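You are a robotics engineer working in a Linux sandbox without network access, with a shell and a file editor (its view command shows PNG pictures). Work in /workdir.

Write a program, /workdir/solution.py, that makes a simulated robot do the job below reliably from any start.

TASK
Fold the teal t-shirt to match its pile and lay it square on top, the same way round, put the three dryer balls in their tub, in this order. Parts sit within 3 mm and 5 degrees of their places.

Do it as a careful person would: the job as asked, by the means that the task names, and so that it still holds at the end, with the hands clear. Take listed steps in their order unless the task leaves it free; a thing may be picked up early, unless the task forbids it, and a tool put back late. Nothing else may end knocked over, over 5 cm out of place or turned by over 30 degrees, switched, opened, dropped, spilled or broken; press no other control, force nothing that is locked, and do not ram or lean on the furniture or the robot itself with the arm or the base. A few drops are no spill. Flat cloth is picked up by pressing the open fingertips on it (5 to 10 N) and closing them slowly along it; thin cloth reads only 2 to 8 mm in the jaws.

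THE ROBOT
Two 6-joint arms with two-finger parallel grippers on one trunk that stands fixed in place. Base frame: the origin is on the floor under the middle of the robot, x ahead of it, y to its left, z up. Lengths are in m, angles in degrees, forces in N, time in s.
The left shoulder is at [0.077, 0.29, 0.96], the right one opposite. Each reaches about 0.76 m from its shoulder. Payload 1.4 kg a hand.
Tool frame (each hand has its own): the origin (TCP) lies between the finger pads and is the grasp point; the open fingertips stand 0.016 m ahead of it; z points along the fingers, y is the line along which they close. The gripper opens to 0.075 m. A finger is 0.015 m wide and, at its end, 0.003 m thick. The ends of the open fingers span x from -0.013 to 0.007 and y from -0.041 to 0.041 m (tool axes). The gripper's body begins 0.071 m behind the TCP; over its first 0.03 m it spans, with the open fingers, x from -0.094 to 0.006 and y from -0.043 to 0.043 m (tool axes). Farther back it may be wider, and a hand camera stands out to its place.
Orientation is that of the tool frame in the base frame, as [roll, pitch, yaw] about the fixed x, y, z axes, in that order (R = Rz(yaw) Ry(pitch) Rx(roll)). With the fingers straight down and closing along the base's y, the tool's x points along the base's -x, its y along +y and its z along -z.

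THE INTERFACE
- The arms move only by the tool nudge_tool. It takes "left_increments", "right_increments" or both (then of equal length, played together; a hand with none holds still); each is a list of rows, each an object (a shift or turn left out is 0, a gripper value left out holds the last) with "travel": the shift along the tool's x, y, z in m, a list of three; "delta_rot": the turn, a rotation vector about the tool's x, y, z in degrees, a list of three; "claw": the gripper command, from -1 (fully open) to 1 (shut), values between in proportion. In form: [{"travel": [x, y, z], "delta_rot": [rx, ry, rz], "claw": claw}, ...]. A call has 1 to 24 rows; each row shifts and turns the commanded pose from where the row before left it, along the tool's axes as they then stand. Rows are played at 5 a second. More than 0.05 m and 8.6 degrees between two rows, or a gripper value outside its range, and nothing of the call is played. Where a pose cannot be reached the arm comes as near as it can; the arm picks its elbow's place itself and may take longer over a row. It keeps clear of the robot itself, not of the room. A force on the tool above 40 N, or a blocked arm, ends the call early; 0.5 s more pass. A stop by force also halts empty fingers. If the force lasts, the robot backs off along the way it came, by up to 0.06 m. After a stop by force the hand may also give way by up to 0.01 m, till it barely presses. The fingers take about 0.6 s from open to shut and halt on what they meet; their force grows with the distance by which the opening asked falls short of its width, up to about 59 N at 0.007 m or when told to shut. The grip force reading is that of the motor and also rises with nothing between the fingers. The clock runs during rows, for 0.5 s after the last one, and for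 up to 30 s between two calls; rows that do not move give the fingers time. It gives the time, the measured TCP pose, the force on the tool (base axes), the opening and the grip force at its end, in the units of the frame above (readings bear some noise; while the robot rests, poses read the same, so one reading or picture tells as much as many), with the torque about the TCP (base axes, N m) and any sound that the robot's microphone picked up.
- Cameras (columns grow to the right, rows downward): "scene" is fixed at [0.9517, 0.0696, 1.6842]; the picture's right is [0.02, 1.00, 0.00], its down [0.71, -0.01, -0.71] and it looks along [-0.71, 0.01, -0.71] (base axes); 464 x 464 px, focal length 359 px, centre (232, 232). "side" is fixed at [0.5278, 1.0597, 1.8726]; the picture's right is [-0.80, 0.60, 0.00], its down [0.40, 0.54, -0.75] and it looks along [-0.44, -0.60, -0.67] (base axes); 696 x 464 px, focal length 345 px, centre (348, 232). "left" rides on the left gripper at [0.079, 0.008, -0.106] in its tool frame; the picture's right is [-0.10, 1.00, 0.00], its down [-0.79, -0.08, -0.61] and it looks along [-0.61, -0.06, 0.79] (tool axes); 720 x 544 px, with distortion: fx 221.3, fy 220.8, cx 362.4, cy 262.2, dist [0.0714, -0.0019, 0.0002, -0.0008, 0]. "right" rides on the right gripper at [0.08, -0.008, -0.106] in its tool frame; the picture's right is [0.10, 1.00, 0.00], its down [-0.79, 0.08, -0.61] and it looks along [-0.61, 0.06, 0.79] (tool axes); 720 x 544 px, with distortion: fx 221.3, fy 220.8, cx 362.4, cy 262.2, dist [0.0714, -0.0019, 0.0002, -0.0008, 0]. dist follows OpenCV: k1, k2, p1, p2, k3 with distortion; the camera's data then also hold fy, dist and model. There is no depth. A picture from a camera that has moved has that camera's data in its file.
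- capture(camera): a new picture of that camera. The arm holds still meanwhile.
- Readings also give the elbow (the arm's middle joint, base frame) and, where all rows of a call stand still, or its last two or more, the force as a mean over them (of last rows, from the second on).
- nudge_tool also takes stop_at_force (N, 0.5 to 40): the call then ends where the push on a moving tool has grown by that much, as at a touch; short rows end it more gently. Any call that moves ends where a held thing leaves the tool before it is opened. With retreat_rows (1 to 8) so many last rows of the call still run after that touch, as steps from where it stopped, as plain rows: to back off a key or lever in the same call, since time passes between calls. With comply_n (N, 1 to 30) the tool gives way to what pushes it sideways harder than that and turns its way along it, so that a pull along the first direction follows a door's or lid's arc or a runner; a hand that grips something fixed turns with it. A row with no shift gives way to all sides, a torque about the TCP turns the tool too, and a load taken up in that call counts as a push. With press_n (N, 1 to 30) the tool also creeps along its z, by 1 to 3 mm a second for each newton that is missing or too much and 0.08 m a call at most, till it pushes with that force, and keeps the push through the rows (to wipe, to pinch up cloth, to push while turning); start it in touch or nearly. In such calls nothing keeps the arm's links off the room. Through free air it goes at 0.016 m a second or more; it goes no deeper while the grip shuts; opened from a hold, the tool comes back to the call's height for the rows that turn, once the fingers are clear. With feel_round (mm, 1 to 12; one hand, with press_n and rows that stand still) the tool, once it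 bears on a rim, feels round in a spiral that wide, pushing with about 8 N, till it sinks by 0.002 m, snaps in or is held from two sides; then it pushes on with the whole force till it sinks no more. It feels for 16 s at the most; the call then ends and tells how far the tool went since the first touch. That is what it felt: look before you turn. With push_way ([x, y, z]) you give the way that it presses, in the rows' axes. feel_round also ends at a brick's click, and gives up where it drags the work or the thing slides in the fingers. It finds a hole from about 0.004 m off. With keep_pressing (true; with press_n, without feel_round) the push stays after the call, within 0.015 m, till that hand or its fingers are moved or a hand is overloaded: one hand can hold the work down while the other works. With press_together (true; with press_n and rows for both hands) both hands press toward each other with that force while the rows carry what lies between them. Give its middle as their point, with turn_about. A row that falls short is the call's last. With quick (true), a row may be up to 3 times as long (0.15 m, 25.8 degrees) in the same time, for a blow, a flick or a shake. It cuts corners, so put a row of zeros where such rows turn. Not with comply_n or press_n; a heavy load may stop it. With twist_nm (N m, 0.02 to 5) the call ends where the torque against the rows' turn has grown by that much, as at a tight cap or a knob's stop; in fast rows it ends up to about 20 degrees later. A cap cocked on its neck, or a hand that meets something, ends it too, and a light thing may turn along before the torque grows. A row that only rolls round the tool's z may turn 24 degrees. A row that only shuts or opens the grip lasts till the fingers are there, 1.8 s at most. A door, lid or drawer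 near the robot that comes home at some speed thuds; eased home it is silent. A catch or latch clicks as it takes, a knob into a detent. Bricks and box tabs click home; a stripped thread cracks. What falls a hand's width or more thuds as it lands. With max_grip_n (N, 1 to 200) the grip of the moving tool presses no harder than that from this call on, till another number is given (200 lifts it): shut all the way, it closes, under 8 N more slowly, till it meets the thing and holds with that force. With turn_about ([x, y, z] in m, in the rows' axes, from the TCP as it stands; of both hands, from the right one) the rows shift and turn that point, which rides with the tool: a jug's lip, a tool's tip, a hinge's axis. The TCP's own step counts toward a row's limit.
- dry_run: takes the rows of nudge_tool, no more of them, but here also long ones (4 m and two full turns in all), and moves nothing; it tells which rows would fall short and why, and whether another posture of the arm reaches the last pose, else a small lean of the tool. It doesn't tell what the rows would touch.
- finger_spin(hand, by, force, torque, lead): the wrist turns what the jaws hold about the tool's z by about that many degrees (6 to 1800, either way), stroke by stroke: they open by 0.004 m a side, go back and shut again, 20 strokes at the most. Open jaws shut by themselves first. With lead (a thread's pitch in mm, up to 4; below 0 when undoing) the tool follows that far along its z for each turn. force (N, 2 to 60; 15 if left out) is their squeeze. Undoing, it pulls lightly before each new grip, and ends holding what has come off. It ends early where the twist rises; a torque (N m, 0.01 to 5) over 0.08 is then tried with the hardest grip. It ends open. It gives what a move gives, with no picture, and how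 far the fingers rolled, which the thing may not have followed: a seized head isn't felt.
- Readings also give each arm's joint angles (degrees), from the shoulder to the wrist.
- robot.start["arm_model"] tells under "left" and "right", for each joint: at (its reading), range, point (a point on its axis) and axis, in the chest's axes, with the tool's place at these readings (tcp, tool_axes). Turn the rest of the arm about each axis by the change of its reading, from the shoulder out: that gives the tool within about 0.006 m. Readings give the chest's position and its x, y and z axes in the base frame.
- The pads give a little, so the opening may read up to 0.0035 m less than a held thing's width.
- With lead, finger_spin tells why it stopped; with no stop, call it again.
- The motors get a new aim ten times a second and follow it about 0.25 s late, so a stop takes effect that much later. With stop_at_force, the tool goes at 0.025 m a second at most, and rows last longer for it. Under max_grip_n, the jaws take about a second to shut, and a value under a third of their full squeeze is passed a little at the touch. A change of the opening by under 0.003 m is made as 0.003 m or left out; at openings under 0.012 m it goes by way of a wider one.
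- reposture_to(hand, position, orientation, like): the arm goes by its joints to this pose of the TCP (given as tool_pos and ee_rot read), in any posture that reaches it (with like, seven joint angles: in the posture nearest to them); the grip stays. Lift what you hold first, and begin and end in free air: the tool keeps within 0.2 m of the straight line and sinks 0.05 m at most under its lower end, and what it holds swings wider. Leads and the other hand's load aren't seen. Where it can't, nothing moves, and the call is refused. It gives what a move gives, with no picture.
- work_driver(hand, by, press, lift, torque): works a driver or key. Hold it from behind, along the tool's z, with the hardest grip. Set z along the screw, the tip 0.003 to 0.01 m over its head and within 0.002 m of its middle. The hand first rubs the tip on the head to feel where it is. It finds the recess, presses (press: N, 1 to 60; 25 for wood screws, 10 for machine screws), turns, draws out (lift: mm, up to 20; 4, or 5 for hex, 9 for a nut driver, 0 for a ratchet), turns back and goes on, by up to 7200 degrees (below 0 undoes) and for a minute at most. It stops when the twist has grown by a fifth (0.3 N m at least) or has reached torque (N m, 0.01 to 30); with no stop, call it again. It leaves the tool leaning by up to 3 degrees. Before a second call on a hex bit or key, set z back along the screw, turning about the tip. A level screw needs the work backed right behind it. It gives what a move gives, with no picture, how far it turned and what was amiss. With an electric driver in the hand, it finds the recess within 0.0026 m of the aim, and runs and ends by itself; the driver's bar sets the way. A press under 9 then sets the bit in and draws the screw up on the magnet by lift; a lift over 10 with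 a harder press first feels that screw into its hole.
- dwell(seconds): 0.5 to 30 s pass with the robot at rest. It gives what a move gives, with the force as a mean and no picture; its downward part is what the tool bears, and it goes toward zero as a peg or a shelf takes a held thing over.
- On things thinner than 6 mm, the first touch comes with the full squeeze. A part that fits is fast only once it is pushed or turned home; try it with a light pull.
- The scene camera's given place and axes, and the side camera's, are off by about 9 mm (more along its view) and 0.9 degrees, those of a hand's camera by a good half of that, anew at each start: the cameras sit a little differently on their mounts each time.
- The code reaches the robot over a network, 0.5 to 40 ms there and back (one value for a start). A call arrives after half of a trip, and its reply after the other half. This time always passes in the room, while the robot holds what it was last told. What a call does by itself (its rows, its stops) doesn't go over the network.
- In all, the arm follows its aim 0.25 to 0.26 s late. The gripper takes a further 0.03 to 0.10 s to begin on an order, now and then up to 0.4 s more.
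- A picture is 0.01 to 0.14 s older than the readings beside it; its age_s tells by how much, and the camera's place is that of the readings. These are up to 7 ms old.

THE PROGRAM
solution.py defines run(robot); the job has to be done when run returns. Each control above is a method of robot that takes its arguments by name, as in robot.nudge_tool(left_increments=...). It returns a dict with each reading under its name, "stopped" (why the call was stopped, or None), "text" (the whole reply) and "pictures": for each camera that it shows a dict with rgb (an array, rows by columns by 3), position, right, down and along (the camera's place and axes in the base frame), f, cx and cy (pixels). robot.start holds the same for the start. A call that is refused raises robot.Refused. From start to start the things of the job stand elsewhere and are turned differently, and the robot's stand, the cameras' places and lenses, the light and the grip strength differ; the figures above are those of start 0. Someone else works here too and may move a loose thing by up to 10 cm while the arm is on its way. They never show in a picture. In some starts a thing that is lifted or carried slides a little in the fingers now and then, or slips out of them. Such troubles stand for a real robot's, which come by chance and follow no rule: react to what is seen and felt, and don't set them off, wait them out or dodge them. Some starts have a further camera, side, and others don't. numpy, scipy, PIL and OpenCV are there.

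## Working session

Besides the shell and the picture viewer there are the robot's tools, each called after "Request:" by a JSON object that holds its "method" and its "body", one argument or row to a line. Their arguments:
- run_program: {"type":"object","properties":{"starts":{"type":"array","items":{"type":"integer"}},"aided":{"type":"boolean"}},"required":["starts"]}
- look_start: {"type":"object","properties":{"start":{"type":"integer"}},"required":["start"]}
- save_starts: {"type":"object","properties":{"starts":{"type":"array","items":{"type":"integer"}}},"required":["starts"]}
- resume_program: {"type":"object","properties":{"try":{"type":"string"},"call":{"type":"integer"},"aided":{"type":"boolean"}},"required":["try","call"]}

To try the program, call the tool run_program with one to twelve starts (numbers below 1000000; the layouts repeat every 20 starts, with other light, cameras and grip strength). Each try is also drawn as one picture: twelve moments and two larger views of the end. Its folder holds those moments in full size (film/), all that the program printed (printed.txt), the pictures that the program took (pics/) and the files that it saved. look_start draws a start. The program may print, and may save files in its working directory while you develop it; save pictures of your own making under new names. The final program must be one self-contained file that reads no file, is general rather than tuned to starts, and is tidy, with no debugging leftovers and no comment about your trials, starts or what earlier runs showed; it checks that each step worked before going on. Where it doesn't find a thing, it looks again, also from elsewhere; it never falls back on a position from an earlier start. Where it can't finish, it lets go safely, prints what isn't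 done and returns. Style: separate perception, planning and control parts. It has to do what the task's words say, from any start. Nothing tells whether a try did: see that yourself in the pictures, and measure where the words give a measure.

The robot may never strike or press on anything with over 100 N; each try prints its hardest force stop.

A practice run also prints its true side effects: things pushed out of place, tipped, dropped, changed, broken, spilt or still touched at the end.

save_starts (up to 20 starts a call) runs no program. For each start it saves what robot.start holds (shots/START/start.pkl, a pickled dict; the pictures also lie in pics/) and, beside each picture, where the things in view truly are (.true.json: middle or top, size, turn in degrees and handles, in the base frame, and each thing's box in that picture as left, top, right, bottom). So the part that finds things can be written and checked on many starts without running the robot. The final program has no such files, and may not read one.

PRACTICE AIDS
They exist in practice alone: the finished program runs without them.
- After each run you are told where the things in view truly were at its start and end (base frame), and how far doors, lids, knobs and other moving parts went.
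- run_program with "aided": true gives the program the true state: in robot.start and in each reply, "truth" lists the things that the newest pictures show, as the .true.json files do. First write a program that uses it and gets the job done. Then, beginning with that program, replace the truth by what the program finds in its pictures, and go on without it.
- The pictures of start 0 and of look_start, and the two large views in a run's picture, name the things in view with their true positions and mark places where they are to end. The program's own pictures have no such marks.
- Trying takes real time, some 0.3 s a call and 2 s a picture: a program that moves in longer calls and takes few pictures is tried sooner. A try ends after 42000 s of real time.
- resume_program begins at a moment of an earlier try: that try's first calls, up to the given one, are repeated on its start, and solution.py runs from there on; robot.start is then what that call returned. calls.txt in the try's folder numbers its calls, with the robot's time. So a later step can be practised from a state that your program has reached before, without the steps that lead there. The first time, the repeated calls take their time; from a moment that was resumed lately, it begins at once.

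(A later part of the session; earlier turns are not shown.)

Request:
{"method": "run_program", "body": {
  "starts": [0,1,2,4,5,6,8,10,13,14,15,17],
  "aided": true
}}

```text
start 0: the program ran to its end; ended at 81 s after 85 calls; force stops 0; side effects: wash tee is still touched; picture: runs/005_start0/film.png
truly, at the start (base frame, m): teal t-shirt middle [0.421, 0.2, 0.775], its own corners (two of the hem, then the upper outer ends) [[0.502, 0.195, 0.742], [0.426, 0.177, 0.741], [0.404, 0.298, 0.741], [0.482, 0.127, 0.743]], the middle of its top edge [0.33, 0.253, 0.741], 17% lying open; dryer ball middle [0.55, -0.11, 0.773], turned -90.0 degrees; dryer ball middle [0.535, -0.19, 0.773], turned -50.0 degrees; dryer ball middle [0.47, -0.13, 0.773], turned -10.0 degrees; folded teal t-shirt middle [0.414, -0.381, 0.771], turned -84.0 degrees; folded teal t-shirt middle [0.428, -0.383, 0.75], turned -86.0 degrees
truly, at the end (base frame, m): teal t-shirt middle [0.44, 0.093, 1.131], its own corners (two of the hem, then the upper outer ends) [[0.439, 0.102, 1.391], [0.398, 0.132, 1.153], [0.455, 0.166, 0.922], [0.477, 0.108, 1.074]], the middle of its top edge [0.46, 0.07, 0.978], 11% lying open; dryer ball middle [0.55, -0.11, 0.773], turned -90.0 degrees; dryer ball middle [0.535, -0.19, 0.773], turned -50.0 degrees; dryer ball middle [0.47, -0.13, 0.773], turned -10.0 degrees; folded teal t-shirt middle [0.414, -0.381, 0.771], turned -84.0 degrees; folded teal t-shirt middle [0.428, -0.383, 0.75], turned -86.0 degrees
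404] e=[  4  13 -20] a=3.3 F=[-4.7, 1.6, -8.3] w=0.0491 
   TRUTH laid1 {'centre': [0.426, 0.312, 0.759], 'own_corners': [[0.453, 0.177, 0.777], [0.417, 0.134, 0.742], [0.46, 0.143, 0.741], [0.477, 0.522, 0.751]], 'neck': [0.346, 0.36, 0.742], 'lies_open': 0.33, 'top_z': 0.806}
59 to t=48.0 real=3 rows=3 l:[0.4519, 0.126, 0.9261] e=[ -7   8 -24] a=3.6 F=[-12.6, 4.9, -5.3] w=0.0491 
60 above t=48.7 real=2 rows=1 l:[0.4506, 0.1366, 0.8393] e=[ -5  -1 -17] a=3.1 F=[2.3, -2.9, 2.5] w=0.0491 
62 down t=49.7 real=14 rows=2 l:[0.451, 0.1336, 0.761] e=[-5 -4 -3] a=2.9 F=[1.6, -0.3, 6.8] w=0.0491 
63 press t=61.9 real=359 rows=8 l:[0.4517, 0.137, 0.7594] e=[-4 -1 -5] a=1.9 F=[1.4, 1.4, 11.4] w=0.0043 
65 lift t=64.3 real=44 rows=9 l:[0.4203, 0.1074, 1.3954] e=[  0   7 -35] a=2.5 F=[-3.7, 4.6, -12.3] w=0.0041 
   TRUTH hang {'centre': [0.437, 0.1, 1.137], 'own_corners': [[0.476, 0.068, 0.893], [0.481, 0.03, 1.077], [0.436, 0.098, 1.411], [0.361, 0.113, 0.917]], 'neck': [0.452, 0.031, 1.154], 'lies_open': 0.12, 'top_z': 1.42}
69 lay t=68.4 real=80 rows=17 l:[0.421, 0.5304, 0.7631] e=[  1 -10 -27] a=1.6 F=[-7.1, -6.4, 4.4] w=0.0041 
70 open t=69.9 real=30 rows=1 l:[0.4211, 0.5297, 0.7644] e=[  1 -10 -26] a=1.7 F=[0.4, 0.4, 0.8] w=0.0485 
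71 rise t=71.5 real=20 rows=5 l:[0.3001, 0.2995, 1.1342] e=[  0  -1 -26] a=1.2 F=[-3.0, 1.9, -7.0] w=0.0485 
   TRUTH laid2 {'centre': [0.456, 0.297, 0.755], 'own_corners': [[0.477, 0.067, 0.742], [0.426, 0.208, 0.778], [0.436, 0.518, 0.753], [0.4, 0.159, 0.741]], 'neck': [0.369, 0.28, 0.749], 'lies_open': 0.4, 'top_z': 0.795}
76 to t=73.0 real=3 rows=4 l:[0.4547, 0.0899, 0.9421] e=[-25  34  -8] a=3.4 F=[14.0, -6.3, 2.6] w=0.0485  left hand out of reach, approached as far as the arm can: row 4 (row 4: joint 4 at its end (1 is at the shoulder); short by 0.05 m and 4.0 degrees)
77 above t=73.8 real=2 rows=1 l:[0.4526, 0.1071, 0.8531] e=[-25  31  -3] a=3.7 F=[-3.4, 0.3, 2.1] w=0.0485 
79 down t=74.8 real=6 rows=2 l:[0.462, 0.1035, 0.7671] e=[-16  28   3] a=3.9 F=[-5.1, 2.0, 2.6] w=0.0485 
80 press t=77.9 real=56 rows=8 l:[0.4642, 0.1024, 0.7571] e=[-14  26  -7] a=4.1 F=[-1.6, 2.5, 10.7] w=0.0022 
82 lift t=80.6 real=40 rows=10 l:[0.4248, 0.1065, 1.4004] e=[  5   6 -30] a=2.0 F=[-5.4, 2.4, -13.3] w=0.0022 
   TRUTH hang {'centre': [0.44, 0.092, 1.131], 'own_corners': [[0.439, 0.102, 1.391], [0.398, 0.129, 1.152], [0.454, 0.164, 0.921], [0.478, 0.107, 1.074]], 'neck': [0.461, 0.067, 0.979], 'lies_open': 0.11, 'top_z': 1.431}
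wall 16:14:53

start 1: the program ran to its end; ended at 74 s after 85 calls; force stops 2, the hardest at 94 N; side effects: wash tee pile was pushed out of place; wash tee pile was pushed out of place; wash tee is still touched; picture: runs/005_start1/film.png
truly, at the start (base frame, m): teal t-shirt middle [0.42, 0.22, 0.777], its own corners (two of the hem, then the upper outer ends) [[0.408, 0.287, 0.742], [0.438, 0.243, 0.742], [0.427, 0.111, 0.741], [0.357, 0.233, 0.745]], the middle of its top edge [0.414, 0.19, 0.803], 16% lying open; dryer ball middle [0.55, -0.11, 0.773], turned -90.0 degrees; dryer ball middle [0.535, -0.19, 0.773], turned -50.0 degrees; dryer ball middle [0.47, -0.13, 0.773], turned -10.0 degrees; folded teal t-shirt middle [0.391, -0.368, 0.771], turned -91.0 degrees; folded teal t-shirt middle [0.4, -0.377, 0.75], turned -93.0 degrees
truly, at the end (base frame, m): teal t-shirt middle [0.448, 0.077, 1.164], its own corners (two of the hem, then the upper outer ends) [[0.472, 0.12, 0.918], [0.514, 0.115, 1.083], [0.417, 0.078, 1.377], [0.403, 0.044, 0.971]], the middle of its top edge [0.396, 0.027, 1.223], 10% lying open; dryer ball middle [0.589, -0.109, 0.774], turned -114.0 degrees; dryer ball middle [0.577, -0.179, 0.773], turned 21.0 degrees; dryer ball middle [0.55, -0.082, 0.773], turned 153.0 degrees; folded teal t-shirt middle [0.455, -0.209, 0.769], turned -170.0 degrees
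3, 0.4, 1.7] w=0.0019  stops so far: 1, the hardest at 94 N
65 lift t=56.0 real=47 rows=9 l:[0.346, 0.1449, 1.4435] e=[-74  45  14] a=3.9 F=[-1.5, 3.4, -9.1] w=0.0019  stops so far: 1, the hardest at 94 N
   TRUTH hang {'centre': [0.385, 0.098, 1.178], 'own_corners': [[0.329, 0.142, 1.363], [0.407, 0.008, 1.124], [0.349, 0.019, 0.951], [0.313, 0.085, 1.166]], 'neck': [0.382, 0.112, 1.053], 'lies_open': 0.11, 'top_z': 1.443}
69 lay t=60.0 real=63 rows=17 l:[0.3891, 0.5759, 0.8096] e=[-31  36  20] a=5.0 F=[-5.9, -6.2, 0.4] w=0.0019  stops so far: 1, the hardest at 94 N
70 open t=61.0 real=18 rows=1 l:[0.3906, 0.5787, 0.8104] e=[-29  39  20] a=5.3 F=[-2.6, -3.0, 0.6] w=0.0484  stops so far: 1, the hardest at 94 N
71 rise t=62.5 real=8 rows=5 l:[0.2531, 0.3531, 1.155] e=[-47  53  -5] a=4.9 F=[0.7, -1.7, 3.9] w=0.0484  left hand out of reach, approached as far as the arm can: row 5 (row 5: joint 4 at its end (1 is at the shoulder); short by 0.025 m and 2.0 degrees) stops so far: 1, the hardest at 94 N
   TRUTH laid2 {'centre': [0.382, 0.381, 0.76], 'own_corners': [[0.368, 0.506, 0.776], [0.474, 0.318, 0.768], [0.326, 0.149, 0.742], [0.313, 0.378, 0.765]], 'neck': [0.329, 0.334, 0.742], 'lies_open': 0.3, 'top_z': 0.802}
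76 to t=63.8 real=3 rows=3 l:[0.3022, 0.201, 0.945] e=[-22  55  -5] a=4.8 F=[2.1, -0.4, 1.8] w=0.0484  stops so far: 1, the hardest at 94 N
77 above t=64.5 real=2 rows=1 l:[0.3085, 0.2201, 0.8498] e=[-20  55  -6] a=4.4 F=[2.5, 0.6, 1.8] w=0.0484  stops so far: 1, the hardest at 94 N
79 down t=65.9 real=13 rows=4 l:[0.3197, 0.218, 0.7594] e=[-9 53 11] a=5.1 F=[-0.3, -0.6, -0.3] w=0.0484 stopped in row 4 (left hand): the force on the tool passed its limit at 68 N (the readings are from after the stop); the commanded pose is now the measured one stops so far: 2, the hardest at 94 N stopped in row 4 (left hand): the force on the tool passed its limit at 68 N (the readings are from after the stop); the commanded pose is now the measured one
80 shut t=71.5 real=100 rows=1 l:[0.3192, 0.2181, 0.759] e=[-1  0  0] a=0.2 F=[1.4, -1.8, 0.6] w=0.0025  stops so far: 2, the hardest at 94 N
82 lift t=73.9 real=40 rows=9 l:[0.4231, 0.1034, 1.4237] e=[ 3  3 -6] a=1.4 F=[4.4, -0.6, 7.5] w=0.0024  stops so far: 2, the hardest at 94 N
   TRUTH hang {'centre': [0.447, 0.077, 1.164], 'own_corners': [[0.472, 0.121, 0.918], [0.513, 0.115, 1.083], [0.417, 0.078, 1.377], [0.402, 0.044, 0.971]], 'neck': [0.395, 0.028, 1.223], 'lies_open': 0.1, 'top_z': 1.426}
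wall 16:13:15

start 2: the program ran to its end; ended at 84 s after 82 calls; force stops 0; side effects: none; picture: runs/005_start2/film.png
truly, at the start (base frame, m): teal t-shirt middle [0.42, 0.22, 0.777], its own corners (two of the hem, then the upper outer ends) [[0.408, 0.287, 0.742], [0.438, 0.243, 0.742], [0.427, 0.111, 0.741], [0.357, 0.233, 0.745]], the middle of its top edge [0.414, 0.19, 0.803], 16% lying open; dryer ball middle [0.55, -0.11, 0.773], turned -90.0 degrees; dryer ball middle [0.535, -0.19, 0.773], turned -50.0 degrees; dryer ball middle [0.47, -0.13, 0.773], turned -10.0 degrees; folded teal t-shirt middle [0.411, -0.381, 0.771], turned -97.0 degrees; folded teal t-shirt middle [0.42, -0.397, 0.75], turned -100.0 degrees
truly, at the end (base frame, m): teal t-shirt middle [0.443, 0.303, 0.757], its own corners (two of the hem, then the upper outer ends) [[0.362, 0.205, 0.776], [0.544, 0.083, 0.749], [0.426, 0.112, 0.755], [0.416, 0.54, 0.763]], the middle of its top edge [0.389, 0.336, 0.742], 37% lying open; dryer ball middle [0.55, -0.11, 0.773], turned -90.0 degrees; dryer ball middle [0.535, -0.19, 0.773], turned -50.0 degrees; dryer ball middle [0.47, -0.13, 0.773], turned -10.0 degrees
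414, 0.7803] e=[ -8   1 -10] a=1.2 F=[-8.0, -5.4, 1.8] w=0.0046 
52 open t=44.4 real=49 rows=1 l:[0.412, 0.5399, 0.7813] e=[-8  0 -9] a=1.5 F=[1.3, 0.2, 0.2] w=0.049 
53 rise t=46.0 real=34 rows=5 l:[0.3026, 0.3061, 1.1558] e=[ 3  6 -4] a=0.9 F=[2.1, 3.2, 1.4] w=0.049 
   TRUTH laid1 {'centre': [0.403, 0.314, 0.756], 'own_corners': [[0.5, 0.328, 0.77], [0.41, 0.577, 0.742], [0.46, 0.303, 0.765], [0.385, 0.058, 0.752]], 'neck': [0.471, 0.225, 0.744], 'lies_open': 0.36, 'top_z': 0.802}
58 to t=47.4 real=3 rows=3 l:[0.3856, 0.0655, 0.9295] e=[  1   8 -20] a=1.7 F=[-6.2, 5.9, -4.6] w=0.049 
59 above t=48.1 real=2 rows=1 l:[0.3841, 0.0858, 0.8399] e=[ -2   8 -16] a=1.6 F=[2.7, -2.7, 1.1] w=0.049 
61 down t=66.1 real=512 rows=10 l:[0.3891, 0.0848, 0.7583] e=[ 3  7 11] a=0.6 F=[-1.8, 1.6, 9.9] w=0.0035 
63 lift t=68.9 real=78 rows=10 l:[0.4291, 0.1133, 1.4122] e=[  9  13 -18] a=2.4 F=[4.5, -1.4, 8.7] w=0.0035 
   TRUTH hang {'centre': [0.439, 0.099, 1.136], 'own_corners': [[0.395, 0.008, 1.075], [0.516, 0.038, 0.895], [0.411, 0.099, 0.908], [0.428, 0.107, 1.415]], 'neck': [0.364, 0.085, 1.164], 'lies_open': 0.14, 'top_z': 1.44}
67 lay t=73.0 real=83 rows=17 l:[0.4128, 0.5437, 0.7781] e=[ -7   4 -12] a=1.1 F=[-9.2, -6.2, 2.5] w=0.0035 
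68 open t=74.5 real=27 rows=1 l:[0.4127, 0.5426, 0.7782] e=[ -7   3 -12] a=1.2 F=[0.3, -0.2, 0.7] w=0.0481 
69 rise t=76.1 real=28 rows=5 l:[0.3053, 0.3077, 1.1491] e=[  5   8 -11] a=0.7 F=[1.3, -0.1, 4.1] w=0.0481 
   TRUTH laid2 {'centre': [0.443, 0.303, 0.757], 'own_corners': [[0.362, 0.205, 0.776], [0.544, 0.083, 0.749], [0.426, 0.112, 0.755], [0.416, 0.54, 0.763]], 'neck': [0.389, 0.336, 0.742], 'lies_open': 0.37, 'top_z': 0.794}
74 to t=77.3 real=4 rows=4 l:[0.4623, 0.1679, 1.0067] e=[-82  85  57] a=10.2 F=[-4.2, 1.8, -4.6] w=0.0481  left hand out of reach, approached as far as the arm can: row 3 (row 3: joint 4 at its end (1 is at the shoulder); short by 0.048 m and 4.0 degrees)
75 above t=78.0 real=2 rows=1 l:[0.4621, 0.192, 0.9192] e=[-74  91  63] a=10.8 F=[6.3, -2.4, 2.1] w=0.0513 
77 down t=81.0 real=7 rows=10 l:[0.4837, 0.1887, 0.817] e=[-52  88  70] a=10.8 F=[-2.6, 0.1, 0.7] w=0.0 
79 lift t=83.5 real=6 rows=10 l:[0.2493, 0.1842, 1.4636] e=[-171   84   34] a=10.2 F=[1.4, 3.5, 5.1] w=0.0 
   TRUTH hang {'centre': [0.443, 0.303, 0.757], 'own_corners': [[0.362, 0.205, 0.776], [0.544, 0.083, 0.749], [0.426, 0.112, 0.755], [0.416, 0.54, 0.763]], 'neck': [0.389, 0.336, 0.742], 'lies_open': 0.37, 'top_z': 0.794}
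wall 16:10:45

start 4: the program ran to its end; ended at 65 s after 85 calls; force stops 0; side effects: none; picture: runs/005_start4/film.png
truly, at the start (base frame, m): teal t-shirt middle [0.421, 0.2, 0.775], its own corners (two of the hem, then the upper outer ends) [[0.502, 0.195, 0.742], [0.426, 0.177, 0.741], [0.404, 0.298, 0.741], [0.482, 0.127, 0.743]], the middle of its top edge [0.33, 0.253, 0.741], 17% lying open; dryer ball middle [0.55, -0.11, 0.773], turned -90.0 degrees; dryer ball middle [0.535, -0.19, 0.773], turned -50.0 degrees; dryer ball middle [0.47, -0.13, 0.773], turned -10.0 degrees; folded teal t-shirt middle [0.368, -0.387, 0.771], turned -88.0 degrees; folded teal t-shirt middle [0.378, -0.394, 0.75], turned -91.0 degrees
truly, at the end (base frame, m): teal t-shirt middle [0.442, 0.329, 0.759], its own corners (two of the hem, then the upper outer ends) [[0.372, 0.466, 0.742], [0.44, 0.517, 0.762], [0.457, 0.205, 0.765], [0.438, 0.212, 0.741]], the middle of its top edge [0.42, 0.192, 0.75], 31% lying open; dryer ball middle [0.55, -0.11, 0.773], turned -90.0 degrees; dryer ball middle [0.535, -0.19, 0.773], turned -50.0 degrees; dryer ball middle [0.47, -0.13, 0.773], turned -10.0 degrees
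53], [0.464, 0.13, 0.742], [0.411, 0.201, 0.741], [0.463, 0.496, 0.784]], 'neck': [0.349, 0.43, 0.742], 'lies_open': 0.33, 'top_z': 0.795}
59 to t=44.2 real=2 rows=3 l:[0.4743, 0.1307, 0.9409] e=[10  1 -9] a=5.4 F=[-14.7, 5.4, -7.5] w=0.0493  left hand out of reach, approached as far as the arm can: row 3 (row 3: joint 4 at its end (1 is at the shoulder); short by 0.012 m and 1.0 degrees)
60 above t=44.9 real=1 rows=1 l:[0.4526, 0.1574, 0.8438] e=[ -8   8 -12] a=0.6 F=[4.0, -1.5, -0.2] w=0.0493 
62 down t=46.3 real=15 rows=4 l:[0.4602, 0.1554, 0.7618] e=[-1  6 14] a=1.9 F=[-5.6, 2.4, 4.7] w=0.0493 
63 shut t=48.0 real=50 rows=1 l:[0.4593, 0.1565, 0.7617] e=[-2  7 14] a=1.7 F=[-6.7, 2.6, 3.5] w=0.005 
65 lift t=50.3 real=80 rows=9 l:[0.4008, 0.1147, 1.4293] e=[-19  15  -1] a=1.0 F=[-2.5, 3.3, -4.4] w=0.0048 
   TRUTH hang {'centre': [0.452, 0.094, 1.179], 'own_corners': [[0.411, 0.145, 1.287], [0.427, 0.078, 1.422], [0.492, 0.044, 1.062], [0.439, 0.122, 0.973]], 'neck': [0.437, 0.112, 0.983], 'lies_open': 0.1, 'top_z': 1.457}
69 lay t=54.3 real=146 rows=17 l:[0.4125, 0.5443, 0.7949] e=[-8  4  5] a=1.6 F=[-7.9, -5.8, 1.3] w=0.0048 
70 open t=55.4 real=33 rows=1 l:[0.4133, 0.5469, 0.793] e=[-7  7  3] a=1.5 F=[1.4, 0.5, -0.6] w=0.0484 
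71 rise t=57.0 real=11 rows=5 l:[0.289, 0.3101, 1.1652] e=[-11  10   5] a=3.0 F=[-1.5, -1.3, -4.9] w=0.0484 
   TRUTH laid2 {'centre': [0.442, 0.329, 0.759], 'own_corners': [[0.372, 0.466, 0.742], [0.44, 0.517, 0.762], [0.457, 0.205, 0.765], [0.438, 0.212, 0.741]], 'neck': [0.42, 0.192, 0.75], 'lies_open': 0.31, 'top_z': 0.81}
76 to t=58.2 real=3 rows=3 l:[0.4829, 0.1684, 0.998] e=[-29  42  48] a=12.9 F=[-10.5, 3.6, -7.1] w=0.0484  left hand out of reach, approached as far as the arm can: row 3 (row 3: joint 4 at its end (1 is at the shoulder); short by 0.07 m and 6.0 degrees)
77 above t=59.0 real=2 rows=1 l:[0.4661, 0.1915, 0.8925] e=[-39  47  36] a=6.4 F=[5.1, -2.1, 1.0] w=0.0484 
79 down t=60.3 real=16 rows=4 l:[0.4825, 0.1881, 0.8006] e=[-23  43  53] a=8.0 F=[-0.2, -0.2, 0.5] w=0.0484 
80 shut t=62.2 real=56 rows=1 l:[0.482, 0.1879, 0.7987] e=[-23  43  51] a=7.9 F=[-3.6, 0.4, -0.2] w=0.0 
82 lift t=64.7 real=29 rows=9 l:[0.2999, 0.1493, 1.4664] e=[-120   49   36] a=8.4 F=[-0.3, -1.5, 7.4] w=0.0 
   TRUTH hang {'centre': [0.442, 0.329, 0.759], 'own_corners': [[0.372, 0.466, 0.742], [0.44, 0.517, 0.762], [0.457, 0.205, 0.765], [0.438, 0.212, 0.741]], 'neck': [0.42, 0.192, 0.75], 'lies_open': 0.31, 'top_z': 0.81}
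wall 16:03:42

start 5: the program ran to its end; ended at 35 s after 82 calls; force stops 0; side effects: wash tee pile was pushed out of place; picture: runs/005_start5/film.png
truly, at the start (base frame, m): teal t-shirt middle [0.42, 0.22, 0.777], its own corners (two of the hem, then the upper outer ends) [[0.408, 0.287, 0.742], [0.438, 0.243, 0.742], [0.427, 0.111, 0.741], [0.357, 0.233, 0.745]], the middle of its top edge [0.414, 0.19, 0.803], 16% lying open; dryer ball middle [0.55, -0.11, 0.773], turned -90.0 degrees; dryer ball middle [0.535, -0.19, 0.773], turned -50.0 degrees; dryer ball middle [0.47, -0.13, 0.773], turned -10.0 degrees; folded teal t-shirt middle [0.409, -0.387, 0.771], turned -82.0 degrees; folded teal t-shirt middle [0.423, -0.388, 0.75], turned -84.0 degrees
truly, at the end (base frame, m): teal t-shirt middle [0.266, 0.401, 0.762], its own corners (two of the hem, then the upper outer ends) [[0.292, 0.48, 0.742], [0.321, 0.433, 0.742], [0.327, 0.347, 0.746], [0.21, 0.398, 0.738]], the middle of its top edge [0.254, 0.335, 0.751], 21% lying open; dryer ball middle [0.55, -0.11, 0.773], turned -90.0 degrees; dryer ball middle [0.535, -0.19, 0.773], turned -50.0 degrees; dryer ball middle [0.47, -0.13, 0.773], turned -10.0 degrees; folded teal t-shirt middle [0.527, -0.364, 0.771], turned -91.0 degrees; folded teal t-shirt middle [0.524, -0.376, 0.75], turned -90.0 degrees; dryer ball board middle [0.59, -0.15, 0.744], turned -90.0 degrees
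 w=0.0483  left hand out of reach, approached as far as the arm can: row 1 (row 1: joint 4 at its end (1 is at the shoulder); short by 0.071 m and 0.0 degrees)
   TRUTH hang {'centre': [0.266, 0.401, 0.762], 'own_corners': [[0.292, 0.48, 0.742], [0.321, 0.433, 0.742], [0.327, 0.347, 0.746], [0.21, 0.398, 0.738]], 'neck': [0.254, 0.335, 0.751], 'lies_open': 0.21, 'top_z': 0.822}
67 lay t=30.6 real=3 rows=17 l:[0.1389, 0.3074, 0.9541] e=[-281 -233  164] a=43.0 F=[-0.8, -0.3, -0.4] w=0.0483  left hand out of reach, approached as far as the arm can: row 1 (row 1: joint 4 at its end (1 is at the shoulder); short by 0.034 m and 8.0 degrees)
68 open t=31.4 real=2 rows=1 l:[0.1389, 0.3074, 0.9541] e=[-281 -233  164] a=43.0 F=[-0.6, 0.1, -0.7] w=0.0483 
69 rise t=32.1 real=3 rows=5 l:[0.1389, 0.3074, 0.9541] e=[-161    7 -206] a=61.7 F=[-0.4, -0.5, -0.8] w=0.0483  left hand out of reach, approached as far as the arm can: row 1 (row 1: joint 4 at its end (1 is at the shoulder); short by 0.113 m and 0.0 degrees)
   TRUTH laid2 {'centre': [0.266, 0.401, 0.762], 'own_corners': [[0.292, 0.48, 0.742], [0.321, 0.433, 0.742], [0.327, 0.347, 0.746], [0.21, 0.398, 0.738]], 'neck': [0.254, 0.335, 0.751], 'lies_open': 0.21, 'top_z': 0.822}
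74 to t=33.0 real=2 rows=2 l:[0.1388, 0.3072, 0.9539] e=[-131   29    4] a=31.9 F=[-0.9, 1.0, -0.2] w=0.0483  left hand out of reach, approached as far as the arm can: row 1 (row 1: the arm would meet the robot's body; short by 0.105 m and 15.0 degrees)
75 above t=33.8 real=2 rows=1 l:[0.1383, 0.3075, 0.9533] e=[-131   10   97] a=32.1 F=[2.9, 0.0, 1.7] w=0.0483  left hand out of reach, approached as far as the arm can: row 1 (row 1: the arm would meet the robot's body; short by 0.097 m and 0.0 degrees)
77 down t=34.5 real=2 rows=10 l:[0.1383, 0.3075, 0.9533] e=[-131   10  207] a=32.1 F=[0.8, -1.0, 0.2] w=0.0483  left hand out of reach, approached as far as the arm can: row 1 (row 1: the arm would meet the robot's body; short by 0.039 m and 0.0 degrees)
79 lift t=35.4 real=3 rows=10 l:[0.1386, 0.3074, 0.9537] e=[-281  207 -476] a=133.6 F=[-1.3, -1.2, 0.0] w=0.0483  left hand out of reach, approached as far as the arm can: row 1 (row 1: joint 4 at its end (1 is at the shoulder); short by 0.075 m and 0.0 degrees)
   TRUTH hang {'centre': [0.266, 0.401, 0.762], 'own_corners': [[0.292, 0.48, 0.742], [0.321, 0.433, 0.742], [0.327, 0.347, 0.746], [0.21, 0.398, 0.738]], 'neck': [0.254, 0.335, 0.751], 'lies_open': 0.21, 'top_z': 0.822}
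wall 15:52:25

start 6: the program ran to its end; ended at 88 s after 85 calls; force stops 1, the hardest at 60 N; side effects: wash tee is still touched; picture: runs/005_start6/film.png
truly, at the start (base frame, m): teal t-shirt middle [0.421, 0.2, 0.775], its own corners (two of the hem, then the upper outer ends) [[0.502, 0.195, 0.742], [0.426, 0.177, 0.741], [0.404, 0.298, 0.741], [0.482, 0.127, 0.743]], the middle of its top edge [0.33, 0.253, 0.741], 17% lying open; dryer ball middle [0.55, -0.11, 0.773], turned -90.0 degrees; dryer ball middle [0.535, -0.19, 0.773], turned -50.0 degrees; dryer ball middle [0.47, -0.13, 0.773], turned -10.0 degrees; folded teal t-shirt middle [0.411, -0.371, 0.771], turned -91.0 degrees; folded teal t-shirt middle [0.42, -0.381, 0.75], turned -94.0 degrees
truly, at the end (base frame, m): teal t-shirt middle [0.459, 0.077, 1.124], its own corners (two of the hem, then the upper outer ends) [[0.396, 0.026, 1.109], [0.445, 0.082, 1.399], [0.461, 0.052, 1.064], [0.447, 0.157, 0.889]], the middle of its top edge [0.405, 0.028, 0.959], 12% lying open; dryer ball middle [0.55, -0.11, 0.773], turned -90.0 degrees; dryer ball middle [0.535, -0.19, 0.773], turned -50.0 degrees; dryer ball middle [0.47, -0.13, 0.773], turned -10.0 degrees
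0.1094, 0.8479] e=[ 0 -5 -8] a=1.4 F=[7.8, -4.2, 0.5] w=0.0491 
62 down t=60.8 real=12 rows=2 l:[0.4314, 0.1104, 0.7619] e=[ 0 -4 -2] a=1.3 F=[1.3, -1.8, 3.8] w=0.0491 
63 press t=65.3 real=157 rows=8 l:[0.4325, 0.113, 0.7599] e=[ 1 -2 -4] a=0.9 F=[-1.9, 2.2, 9.5] w=0.0035 
65 lift t=67.7 real=77 rows=9 l:[0.4206, 0.1115, 1.4036] e=[  1  11 -26] a=1.7 F=[-3.2, 2.8, -10.6] w=0.0035 
   TRUTH hang {'centre': [0.437, 0.078, 1.153], 'own_corners': [[0.471, 0.023, 1.099], [0.424, 0.005, 0.923], [0.432, 0.049, 0.931], [0.415, 0.112, 1.4]], 'neck': [0.431, 0.137, 1.15], 'lies_open': 0.13, 'top_z': 1.422}
69 lay t=71.8 real=97 rows=17 l:[0.4199, 0.5339, 0.7624] e=[  0  -6 -28] a=0.9 F=[-2.9, -2.8, 2.3] w=0.0035 
70 open t=73.0 real=25 rows=1 l:[0.4191, 0.5347, 0.7604] e=[ -1  -5 -30] a=1.0 F=[-2.0, -2.5, 0.1] w=0.0486 
71 rise t=74.5 real=20 rows=5 l:[0.3025, 0.3052, 1.1442] e=[  3   5 -16] a=0.8 F=[0.4, 1.4, 1.8] w=0.0486 
   TRUTH laid2 {'centre': [0.444, 0.297, 0.753], 'own_corners': [[0.464, 0.217, 0.78], [0.44, 0.058, 0.744], [0.444, 0.093, 0.741], [0.422, 0.54, 0.765]], 'neck': [0.345, 0.328, 0.742], 'lies_open': 0.39, 'top_z': 0.787}
76 to t=75.9 real=3 rows=3 l:[0.4413, 0.0585, 0.9185] e=[ -4   6 -31] a=1.2 F=[-6.7, 4.1, -4.2] w=0.0486  left hand out of reach, approached as far as the arm can: row 3 (row 3: joint 4 at its end (1 is at the shoulder); short by 0.013 m and 1.0 degrees)
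77 above t=76.7 real=2 rows=1 l:[0.4361, 0.0803, 0.8359] e=[ -9   7 -20] a=1.4 F=[12.6, -7.7, -0.2] w=0.0486 
79 down t=77.9 real=13 rows=2 l:[0.4413, 0.0781, 0.7638] e=[-4  5  0] a=2.1 F=[3.2, -1.7, 1.3] w=0.0486 stopped in row 2 (left hand): the force on the tool passed its limit at 60 N (the readings are from after the stop); the commanded pose is now the measured one stops so far: 1, the hardest at 60 N stopped in row 2 (left hand): the force on the tool passed its limit at 60 N (the readings are from after the stop); the commanded pose is now the measured one
80 press t=85.7 real=168 rows=8 l:[0.4419, 0.0806, 0.7595] e=[ 1  3 -4] a=0.3 F=[-1.7, 0.7, 9.9] w=0.0035  stops so far: 1, the hardest at 60 N
82 lift t=88.3 real=47 rows=10 l:[0.4279, 0.1019, 1.3992] e=[  8   2 -31] a=2.0 F=[1.2, -0.7, 2.7] w=0.0032  stops so far: 1, the hardest at 60 N
   TRUTH hang {'centre': [0.46, 0.075, 1.124], 'own_corners': [[0.398, 0.02, 1.11], [0.445, 0.082, 1.399], [0.462, 0.049, 1.064], [0.448, 0.151, 0.888]], 'neck': [0.407, 0.023, 0.96], 'lies_open': 0.12, 'top_z': 1.422}
wall 16:14:14

start 8: the program ran to its end; ended at 75 s after 82 calls; force stops 1, the hardest at 64 N; side effects: none; picture: runs/005_start8/film.png
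truly, at the start (base frame, m): teal t-shirt middle [0.421, 0.2, 0.775], its own corners (two of the hem, then the upper outer ends) [[0.502, 0.195, 0.742], [0.426, 0.177, 0.741], [0.404, 0.298, 0.741], [0.482, 0.127, 0.743]], the middle of its top edge [0.33, 0.253, 0.741], 17% lying open; dryer ball middle [0.55, -0.11, 0.773], turned -90.0 degrees; dryer ball middle [0.535, -0.19, 0.773], turned -50.0 degrees; dryer ball middle [0.47, -0.13, 0.773], turned -10.0 degrees; folded teal t-shirt middle [0.372, -0.38, 0.771], turned -90.0 degrees; folded teal t-shirt middle [0.382, -0.388, 0.75], turned -92.0 degrees; dryer ball board middle [0.59, -0.15, 0.744], turned -90.0 degrees; ball tub middle [0.675, -0.15, 0.769], turned -90.0 degrees
truly, at the end (base frame, m): teal t-shirt middle [0.427, 0.28, 0.758], its own corners (two of the hem, then the upper outer ends) [[0.405, 0.225, 0.749], [0.44, 0.061, 0.742], [0.464, 0.129, 0.741], [0.416, 0.548, 0.753]], the middle of its top edge [0.353, 0.318, 0.742], 37% lying open; dryer ball middle [0.55, -0.11, 0.773], turned -90.0 degrees; dryer ball middle [0.535, -0.19, 0.773], turned -50.0 degrees; dryer ball middle [0.47, -0.13, 0.773], turned -10.0 degrees
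77, 0.741], [0.479, 0.313, 0.745]], 'neck': [0.303, 0.417, 0.752], 'lies_open': 0.25, 'top_z': 0.798}
58 to t=44.3 real=4 rows=3 l:[0.48, 0.2979, 0.9414] e=[-9 -5 -9] a=0.4 F=[14.3, -1.4, 1.5] w=0.0485  stops so far: 1, the hardest at 64 N
59 above t=45.1 real=3 rows=1 l:[0.4705, 0.3205, 0.8545] e=[-10  -1  -1] a=0.2 F=[1.5, -1.0, 4.0] w=0.0485  stops so far: 1, the hardest at 64 N
61 down t=58.1 real=384 rows=10 l:[0.4807, 0.3232, 0.7572] e=[ 0  2 10] a=0.6 F=[0.1, -0.5, 4.3] w=0.0034  stops so far: 1, the hardest at 64 N
63 lift t=60.7 real=77 rows=10 l:[0.4251, 0.1001, 1.4201] e=[  5   0 -10] a=1.6 F=[-1.6, 2.5, -5.1] w=0.0034  stops so far: 1, the hardest at 64 N
   TRUTH hang {'centre': [0.447, 0.081, 1.137], 'own_corners': [[0.44, 0.114, 1.062], [0.459, 0.028, 0.89], [0.472, 0.126, 0.919], [0.428, 0.094, 1.424]], 'neck': [0.376, 0.105, 1.157], 'lies_open': 0.12, 'top_z': 1.443}
67 lay t=64.8 real=76 rows=17 l:[0.4179, 0.5402, 0.7881] e=[-2  0 -2] a=0.5 F=[-8.0, -6.2, 2.1] w=0.0034  stops so far: 1, the hardest at 64 N
68 open t=66.0 real=20 rows=1 l:[0.4205, 0.5419, 0.7892] e=[ 1  2 -1] a=0.1 F=[0.2, -0.2, -0.4] w=0.0486  stops so far: 1, the hardest at 64 N
69 rise t=67.5 real=8 rows=5 l:[0.301, 0.3024, 1.1563] e=[ 1  2 -4] a=0.5 F=[-2.0, 2.3, -6.2] w=0.0486  stops so far: 1, the hardest at 64 N
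   TRUTH laid2 {'centre': [0.427, 0.28, 0.758], 'own_corners': [[0.405, 0.225, 0.749], [0.44, 0.061, 0.742], [0.464, 0.129, 0.741], [0.416, 0.548, 0.753]], 'neck': [0.353, 0.318, 0.742], 'lies_open': 0.37, 'top_z': 0.802}
74 to t=68.9 real=3 rows=3 l:[0.4188, 0.0808, 0.967] e=[-18  39  17] a=3.2 F=[-5.7, 2.7, -3.8] w=0.0486  left hand out of reach, approached as far as the arm can: row 3 (row 3: joint 4 at its end (1 is at the shoulder); short by 0.047 m and 4.0 degrees) stops so far: 1, the hardest at 64 N
75 above t=69.6 real=2 rows=1 l:[0.4276, 0.1025, 0.8887] e=[-9 41 33] a=4.7 F=[-0.8, -1.5, 1.4] w=0.0486  stops so far: 1, the hardest at 64 N
77 down t=72.4 real=29 rows=10 l:[0.4335, 0.0966, 0.7724] e=[-3 35 26] a=4.5 F=[3.6, -1.5, -0.2] w=0.0  stops so far: 1, the hardest at 64 N
79 lift t=75.1 real=10 rows=10 l:[0.3658, 0.1335, 1.4503] e=[-54  34  20] a=3.9 F=[-1.7, 3.1, -8.4] w=0.0  stops so far: 1, the hardest at 64 N
   TRUTH hang {'centre': [0.427, 0.28, 0.758], 'own_corners': [[0.405, 0.225, 0.749], [0.44, 0.061, 0.742], [0.464, 0.129, 0.741], [0.416, 0.548, 0.753]], 'neck': [0.353, 0.318, 0.742], 'lies_open': 0.37, 'top_z': 0.802}
wall 16:10:30

start 10: the program ran to its end; ended at 76 s after 85 calls; force stops 2, the hardest at 59 N; side effects: wash tee pile was pushed out of place; wash tee is still touched; picture: runs/005_start10/film.png
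truly, at the start (base frame, m): teal t-shirt middle [0.42, 0.22, 0.777], its own corners (two of the hem, then the upper outer ends) [[0.408, 0.287, 0.742], [0.438, 0.243, 0.742], [0.427, 0.111, 0.741], [0.357, 0.233, 0.745]], the middle of its top edge [0.414, 0.19, 0.803], 16% lying open; dryer ball middle [0.55, -0.11, 0.773], turned -90.0 degrees; dryer ball middle [0.535, -0.19, 0.773], turned -50.0 degrees; dryer ball middle [0.47, -0.13, 0.773], turned -10.0 degrees; folded teal t-shirt middle [0.413, -0.38, 0.771], turned -95.0 degrees; folded teal t-shirt middle [0.422, -0.393, 0.75], turned -97.0 degrees
truly, at the end (base frame, m): teal t-shirt middle [0.438, 0.084, 1.142], its own corners (two of the hem, then the upper outer ends) [[0.425, 0.09, 1.443], [0.42, -0.021, 1.18], [0.501, 0.084, 0.929], [0.46, 0.135, 1.08]], the middle of its top edge [0.42, 0.119, 0.941], 11% lying open; dryer ball middle [0.55, -0.11, 0.773], turned -90.0 degrees; dryer ball middle [0.535, -0.19, 0.773], turned -50.0 degrees; dryer ball middle [0.47, -0.13, 0.773], turned -10.0 degrees
 4  5 11] a=0.9 F=[-1.4, 0.2, 9.4] w=0.0491  stops so far: 1, the hardest at 59 N
63 shut t=58.6 real=47 rows=1 l:[0.4419, 0.1593, 0.7591] e=[ 4  9 11] a=1.2 F=[-6.2, 3.0, 8.2] w=0.0041  stops so far: 1, the hardest at 59 N
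65 lift t=61.0 real=47 rows=9 l:[0.4317, 0.1066, 1.4175] e=[ 12   7 -12] a=2.2 F=[2.7, -1.6, 6.6] w=0.0041  stops so far: 1, the hardest at 59 N
   TRUTH hang {'centre': [0.444, 0.089, 1.222], 'own_corners': [[0.412, 0.103, 0.961], [0.513, 0.048, 1.05], [0.406, 0.056, 1.338], [0.473, 0.039, 1.104]], 'neck': [0.409, 0.084, 1.351], 'lies_open': 0.09, 'top_z': 1.455}
69 lay t=65.1 real=84 rows=17 l:[0.4158, 0.5414, 0.787] e=[-4  1 -3] a=0.4 F=[-12.1, -8.1, 0.9] w=0.004  stops so far: 1, the hardest at 59 N
70 open t=66.9 real=36 rows=1 l:[0.4162, 0.5408, 0.7867] e=[-4  1 -3] a=0.8 F=[-0.3, 0.5, -0.6] w=0.049  stops so far: 1, the hardest at 59 N
71 rise t=68.4 real=20 rows=5 l:[0.3023, 0.3025, 1.1509] e=[ 2  3 -9] a=0.9 F=[-0.4, 2.3, -2.8] w=0.049  stops so far: 1, the hardest at 59 N
   TRUTH laid2 {'centre': [0.445, 0.379, 0.761], 'own_corners': [[0.437, 0.189, 0.742], [0.518, 0.246, 0.742], [0.382, 0.447, 0.758], [0.454, 0.252, 0.772]], 'neck': [0.376, 0.486, 0.742], 'lies_open': 0.29, 'top_z': 0.807}
76 to t=69.7 real=3 rows=3 l:[0.4225, 0.1938, 0.9322] e=[  2   7 -18] a=1.4 F=[-5.2, 1.0, -2.9] w=0.049  stops so far: 1, the hardest at 59 N
77 above t=70.4 real=2 rows=1 l:[0.4265, 0.2091, 0.8459] e=[  3   2 -10] a=0.8 F=[1.5, -0.1, 3.2] w=0.049  stops so far: 1, the hardest at 59 N
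79 down t=71.8 real=14 rows=4 l:[0.4258, 0.2104, 0.7602] e=[ 2  4 12] a=0.7 F=[-2.2, 1.5, 0.0] w=0.049 stopped in row 4 (left hand): the force on the tool passed its limit at 52 N (the readings are from after the stop); the commanded pose is now the measured one stops so far: 2, the hardest at 59 N stopped in row 4 (left hand): the force on the tool passed its limit at 52 N (the readings are from after the stop); the commanded pose is now the measured one
80 shut t=73.5 real=32 rows=1 l:[0.4263, 0.2102, 0.76] e=[1 0 0] a=0.1 F=[-0.7, 0.9, 1.5] w=0.0029  stops so far: 2, the hardest at 59 N
82 lift t=75.9 real=35 rows=9 l:[0.4194, 0.1041, 1.4239] e=[-1  4 -6] a=1.3 F=[-3.7, 1.9, -9.5] w=0.0027  stops so far: 2, the hardest at 59 N
   TRUTH hang {'centre': [0.438, 0.085, 1.142], 'own_corners': [[0.425, 0.09, 1.443], [0.42, -0.021, 1.18], [0.503, 0.085, 0.929], [0.461, 0.136, 1.08]], 'neck': [0.421, 0.12, 0.941], 'lies_open': 0.11, 'top_z': 1.457}
wall 16:16:33

start 13: the program ran to its end; ended at 65 s after 85 calls; force stops 1, the hardest at 213 N; side effects: wash tee is still touched; picture: runs/005_start13/film.png
truly, at the start (base frame, m): teal t-shirt middle [0.439, 0.22, 0.775], its own corners (two of the hem, then the upper outer ends) [[0.358, 0.225, 0.742], [0.434, 0.243, 0.741], [0.456, 0.122, 0.741], [0.378, 0.293, 0.743]], the middle of its top edge [0.53, 0.167, 0.741], 17% lying open; dryer ball middle [0.55, -0.11, 0.773], turned -90.0 degrees; dryer ball middle [0.535, -0.19, 0.773], turned -50.0 degrees; dryer ball middle [0.47, -0.13, 0.773], turned -10.0 degrees; folded teal t-shirt middle [0.385, -0.383, 0.771], turned -84.0 degrees; folded teal t-shirt middle [0.399, -0.385, 0.75], turned -87.0 degrees
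truly, at the end (base frame, m): teal t-shirt middle [0.407, 0.193, 1.207], its own corners (two of the hem, then the upper outer ends) [[0.473, 0.116, 0.964], [0.365, 0.185, 1.084], [0.391, 0.127, 1.407], [0.454, 0.203, 1.034]], the middle of its top edge [0.324, 0.207, 1.253], 10% lying open; dryer ball middle [0.55, -0.11, 0.773], turned -90.0 degrees; dryer ball middle [0.535, -0.19, 0.773], turned -50.0 degrees; dryer ball middle [0.47, -0.13, 0.773], turned -10.0 degrees
  50] a=7.7 F=[2.9, 0.0, 2.2] w=0.0486  stops so far: 1, the hardest at 213 N
62 down t=47.7 real=4 rows=4 l:[0.4781, 0.2046, 0.8067] e=[-30  32  59] a=8.3 F=[-1.8, -0.7, 1.7] w=0.0486  stops so far: 1, the hardest at 213 N
63 shut t=48.8 real=3 rows=1 l:[0.4775, 0.2037, 0.8056] e=[-31  31  58] a=8.1 F=[-3.5, 0.5, 0.9] w=0.0  stops so far: 1, the hardest at 213 N
65 lift t=51.2 real=7 rows=9 l:[0.297, 0.1411, 1.4677] e=[-123   41   38] a=7.5 F=[-0.7, 0.3, -10.3] w=0.0  stops so far: 1, the hardest at 213 N
   TRUTH hang {'centre': [0.42, 0.331, 0.76], 'own_corners': [[0.5, 0.292, 0.75], [0.38, 0.181, 0.746], [0.518, 0.155, 0.745], [0.424, 0.539, 0.771]], 'neck': [0.472, 0.319, 0.774], 'lies_open': 0.27, 'top_z': 0.813}
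69 lay t=55.2 real=11 rows=17 l:[0.3787, 0.5693, 0.8261] e=[-41  29  36] a=7.8 F=[-5.0, -5.3, -0.2] w=0.0  stops so far: 1, the hardest at 213 N
70 open t=56.3 real=3 rows=1 l:[0.3796, 0.5701, 0.8261] e=[-40  30  36] a=7.8 F=[0.5, 0.2, -0.4] w=0.0489  stops so far: 1, the hardest at 213 N
71 rise t=57.8 real=5 rows=5 l:[0.2399, 0.3794, 1.139] e=[-60  79 -21] a=7.2 F=[-3.7, 0.7, -7.3] w=0.0489  left hand out of reach, approached as far as the arm can: row 5 (row 5: joint 4 at its end (1 is at the shoulder); short by 0.072 m and 8.0 degrees) stops so far: 1, the hardest at 213 N
   TRUTH laid2 {'centre': [0.42, 0.331, 0.76], 'own_corners': [[0.5, 0.292, 0.75], [0.38, 0.181, 0.746], [0.518, 0.155, 0.745], [0.424, 0.539, 0.771]], 'neck': [0.472, 0.319, 0.774], 'lies_open': 0.27, 'top_z': 0.813}
76 to t=59.1 real=4 rows=3 l:[0.4809, 0.2469, 0.9265] e=[-37  92 -23] a=6.0 F=[-11.1, 1.6, -5.6] w=0.0489  stops so far: 1, the hardest at 213 N
77 above t=59.9 real=2 rows=1 l:[0.4698, 0.2593, 0.8367] e=[-38  87 -19] a=6.6 F=[1.3, -0.7, 2.2] w=0.0489  stops so far: 1, the hardest at 213 N
79 down t=61.2 real=29 rows=4 l:[0.4835, 0.2558, 0.7599] e=[-25  83  12] a=7.2 F=[-5.3, -0.9, 10.9] w=0.0489  stops so far: 1, the hardest at 213 N
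80 shut t=62.9 real=71 rows=1 l:[0.4848, 0.2593, 0.7588] e=[-23  87  11] a=6.8 F=[-2.1, 1.3, 10.9] w=0.0054  stops so far: 1, the hardest at 213 N
82 lift t=65.3 real=81 rows=9 l:[0.3697, 0.2106, 1.4062] e=[-50 111 -24] a=6.3 F=[-1.7, 4.6, -9.2] w=0.0054  stops so far: 1, the hardest at 213 N
   TRUTH hang {'centre': [0.407, 0.193, 1.207], 'own_corners': [[0.473, 0.116, 0.964], [0.365, 0.185, 1.084], [0.391, 0.127, 1.407], [0.454, 0.203, 1.034]], 'neck': [0.324, 0.207, 1.253], 'lies_open': 0.1, 'top_z': 1.434}
wall 16:05:45

start 14: the program ran to its end; ended at 72 s after 82 calls; force stops 2, the hardest at 103 N; side effects: none; picture: runs/005_start14/film.png
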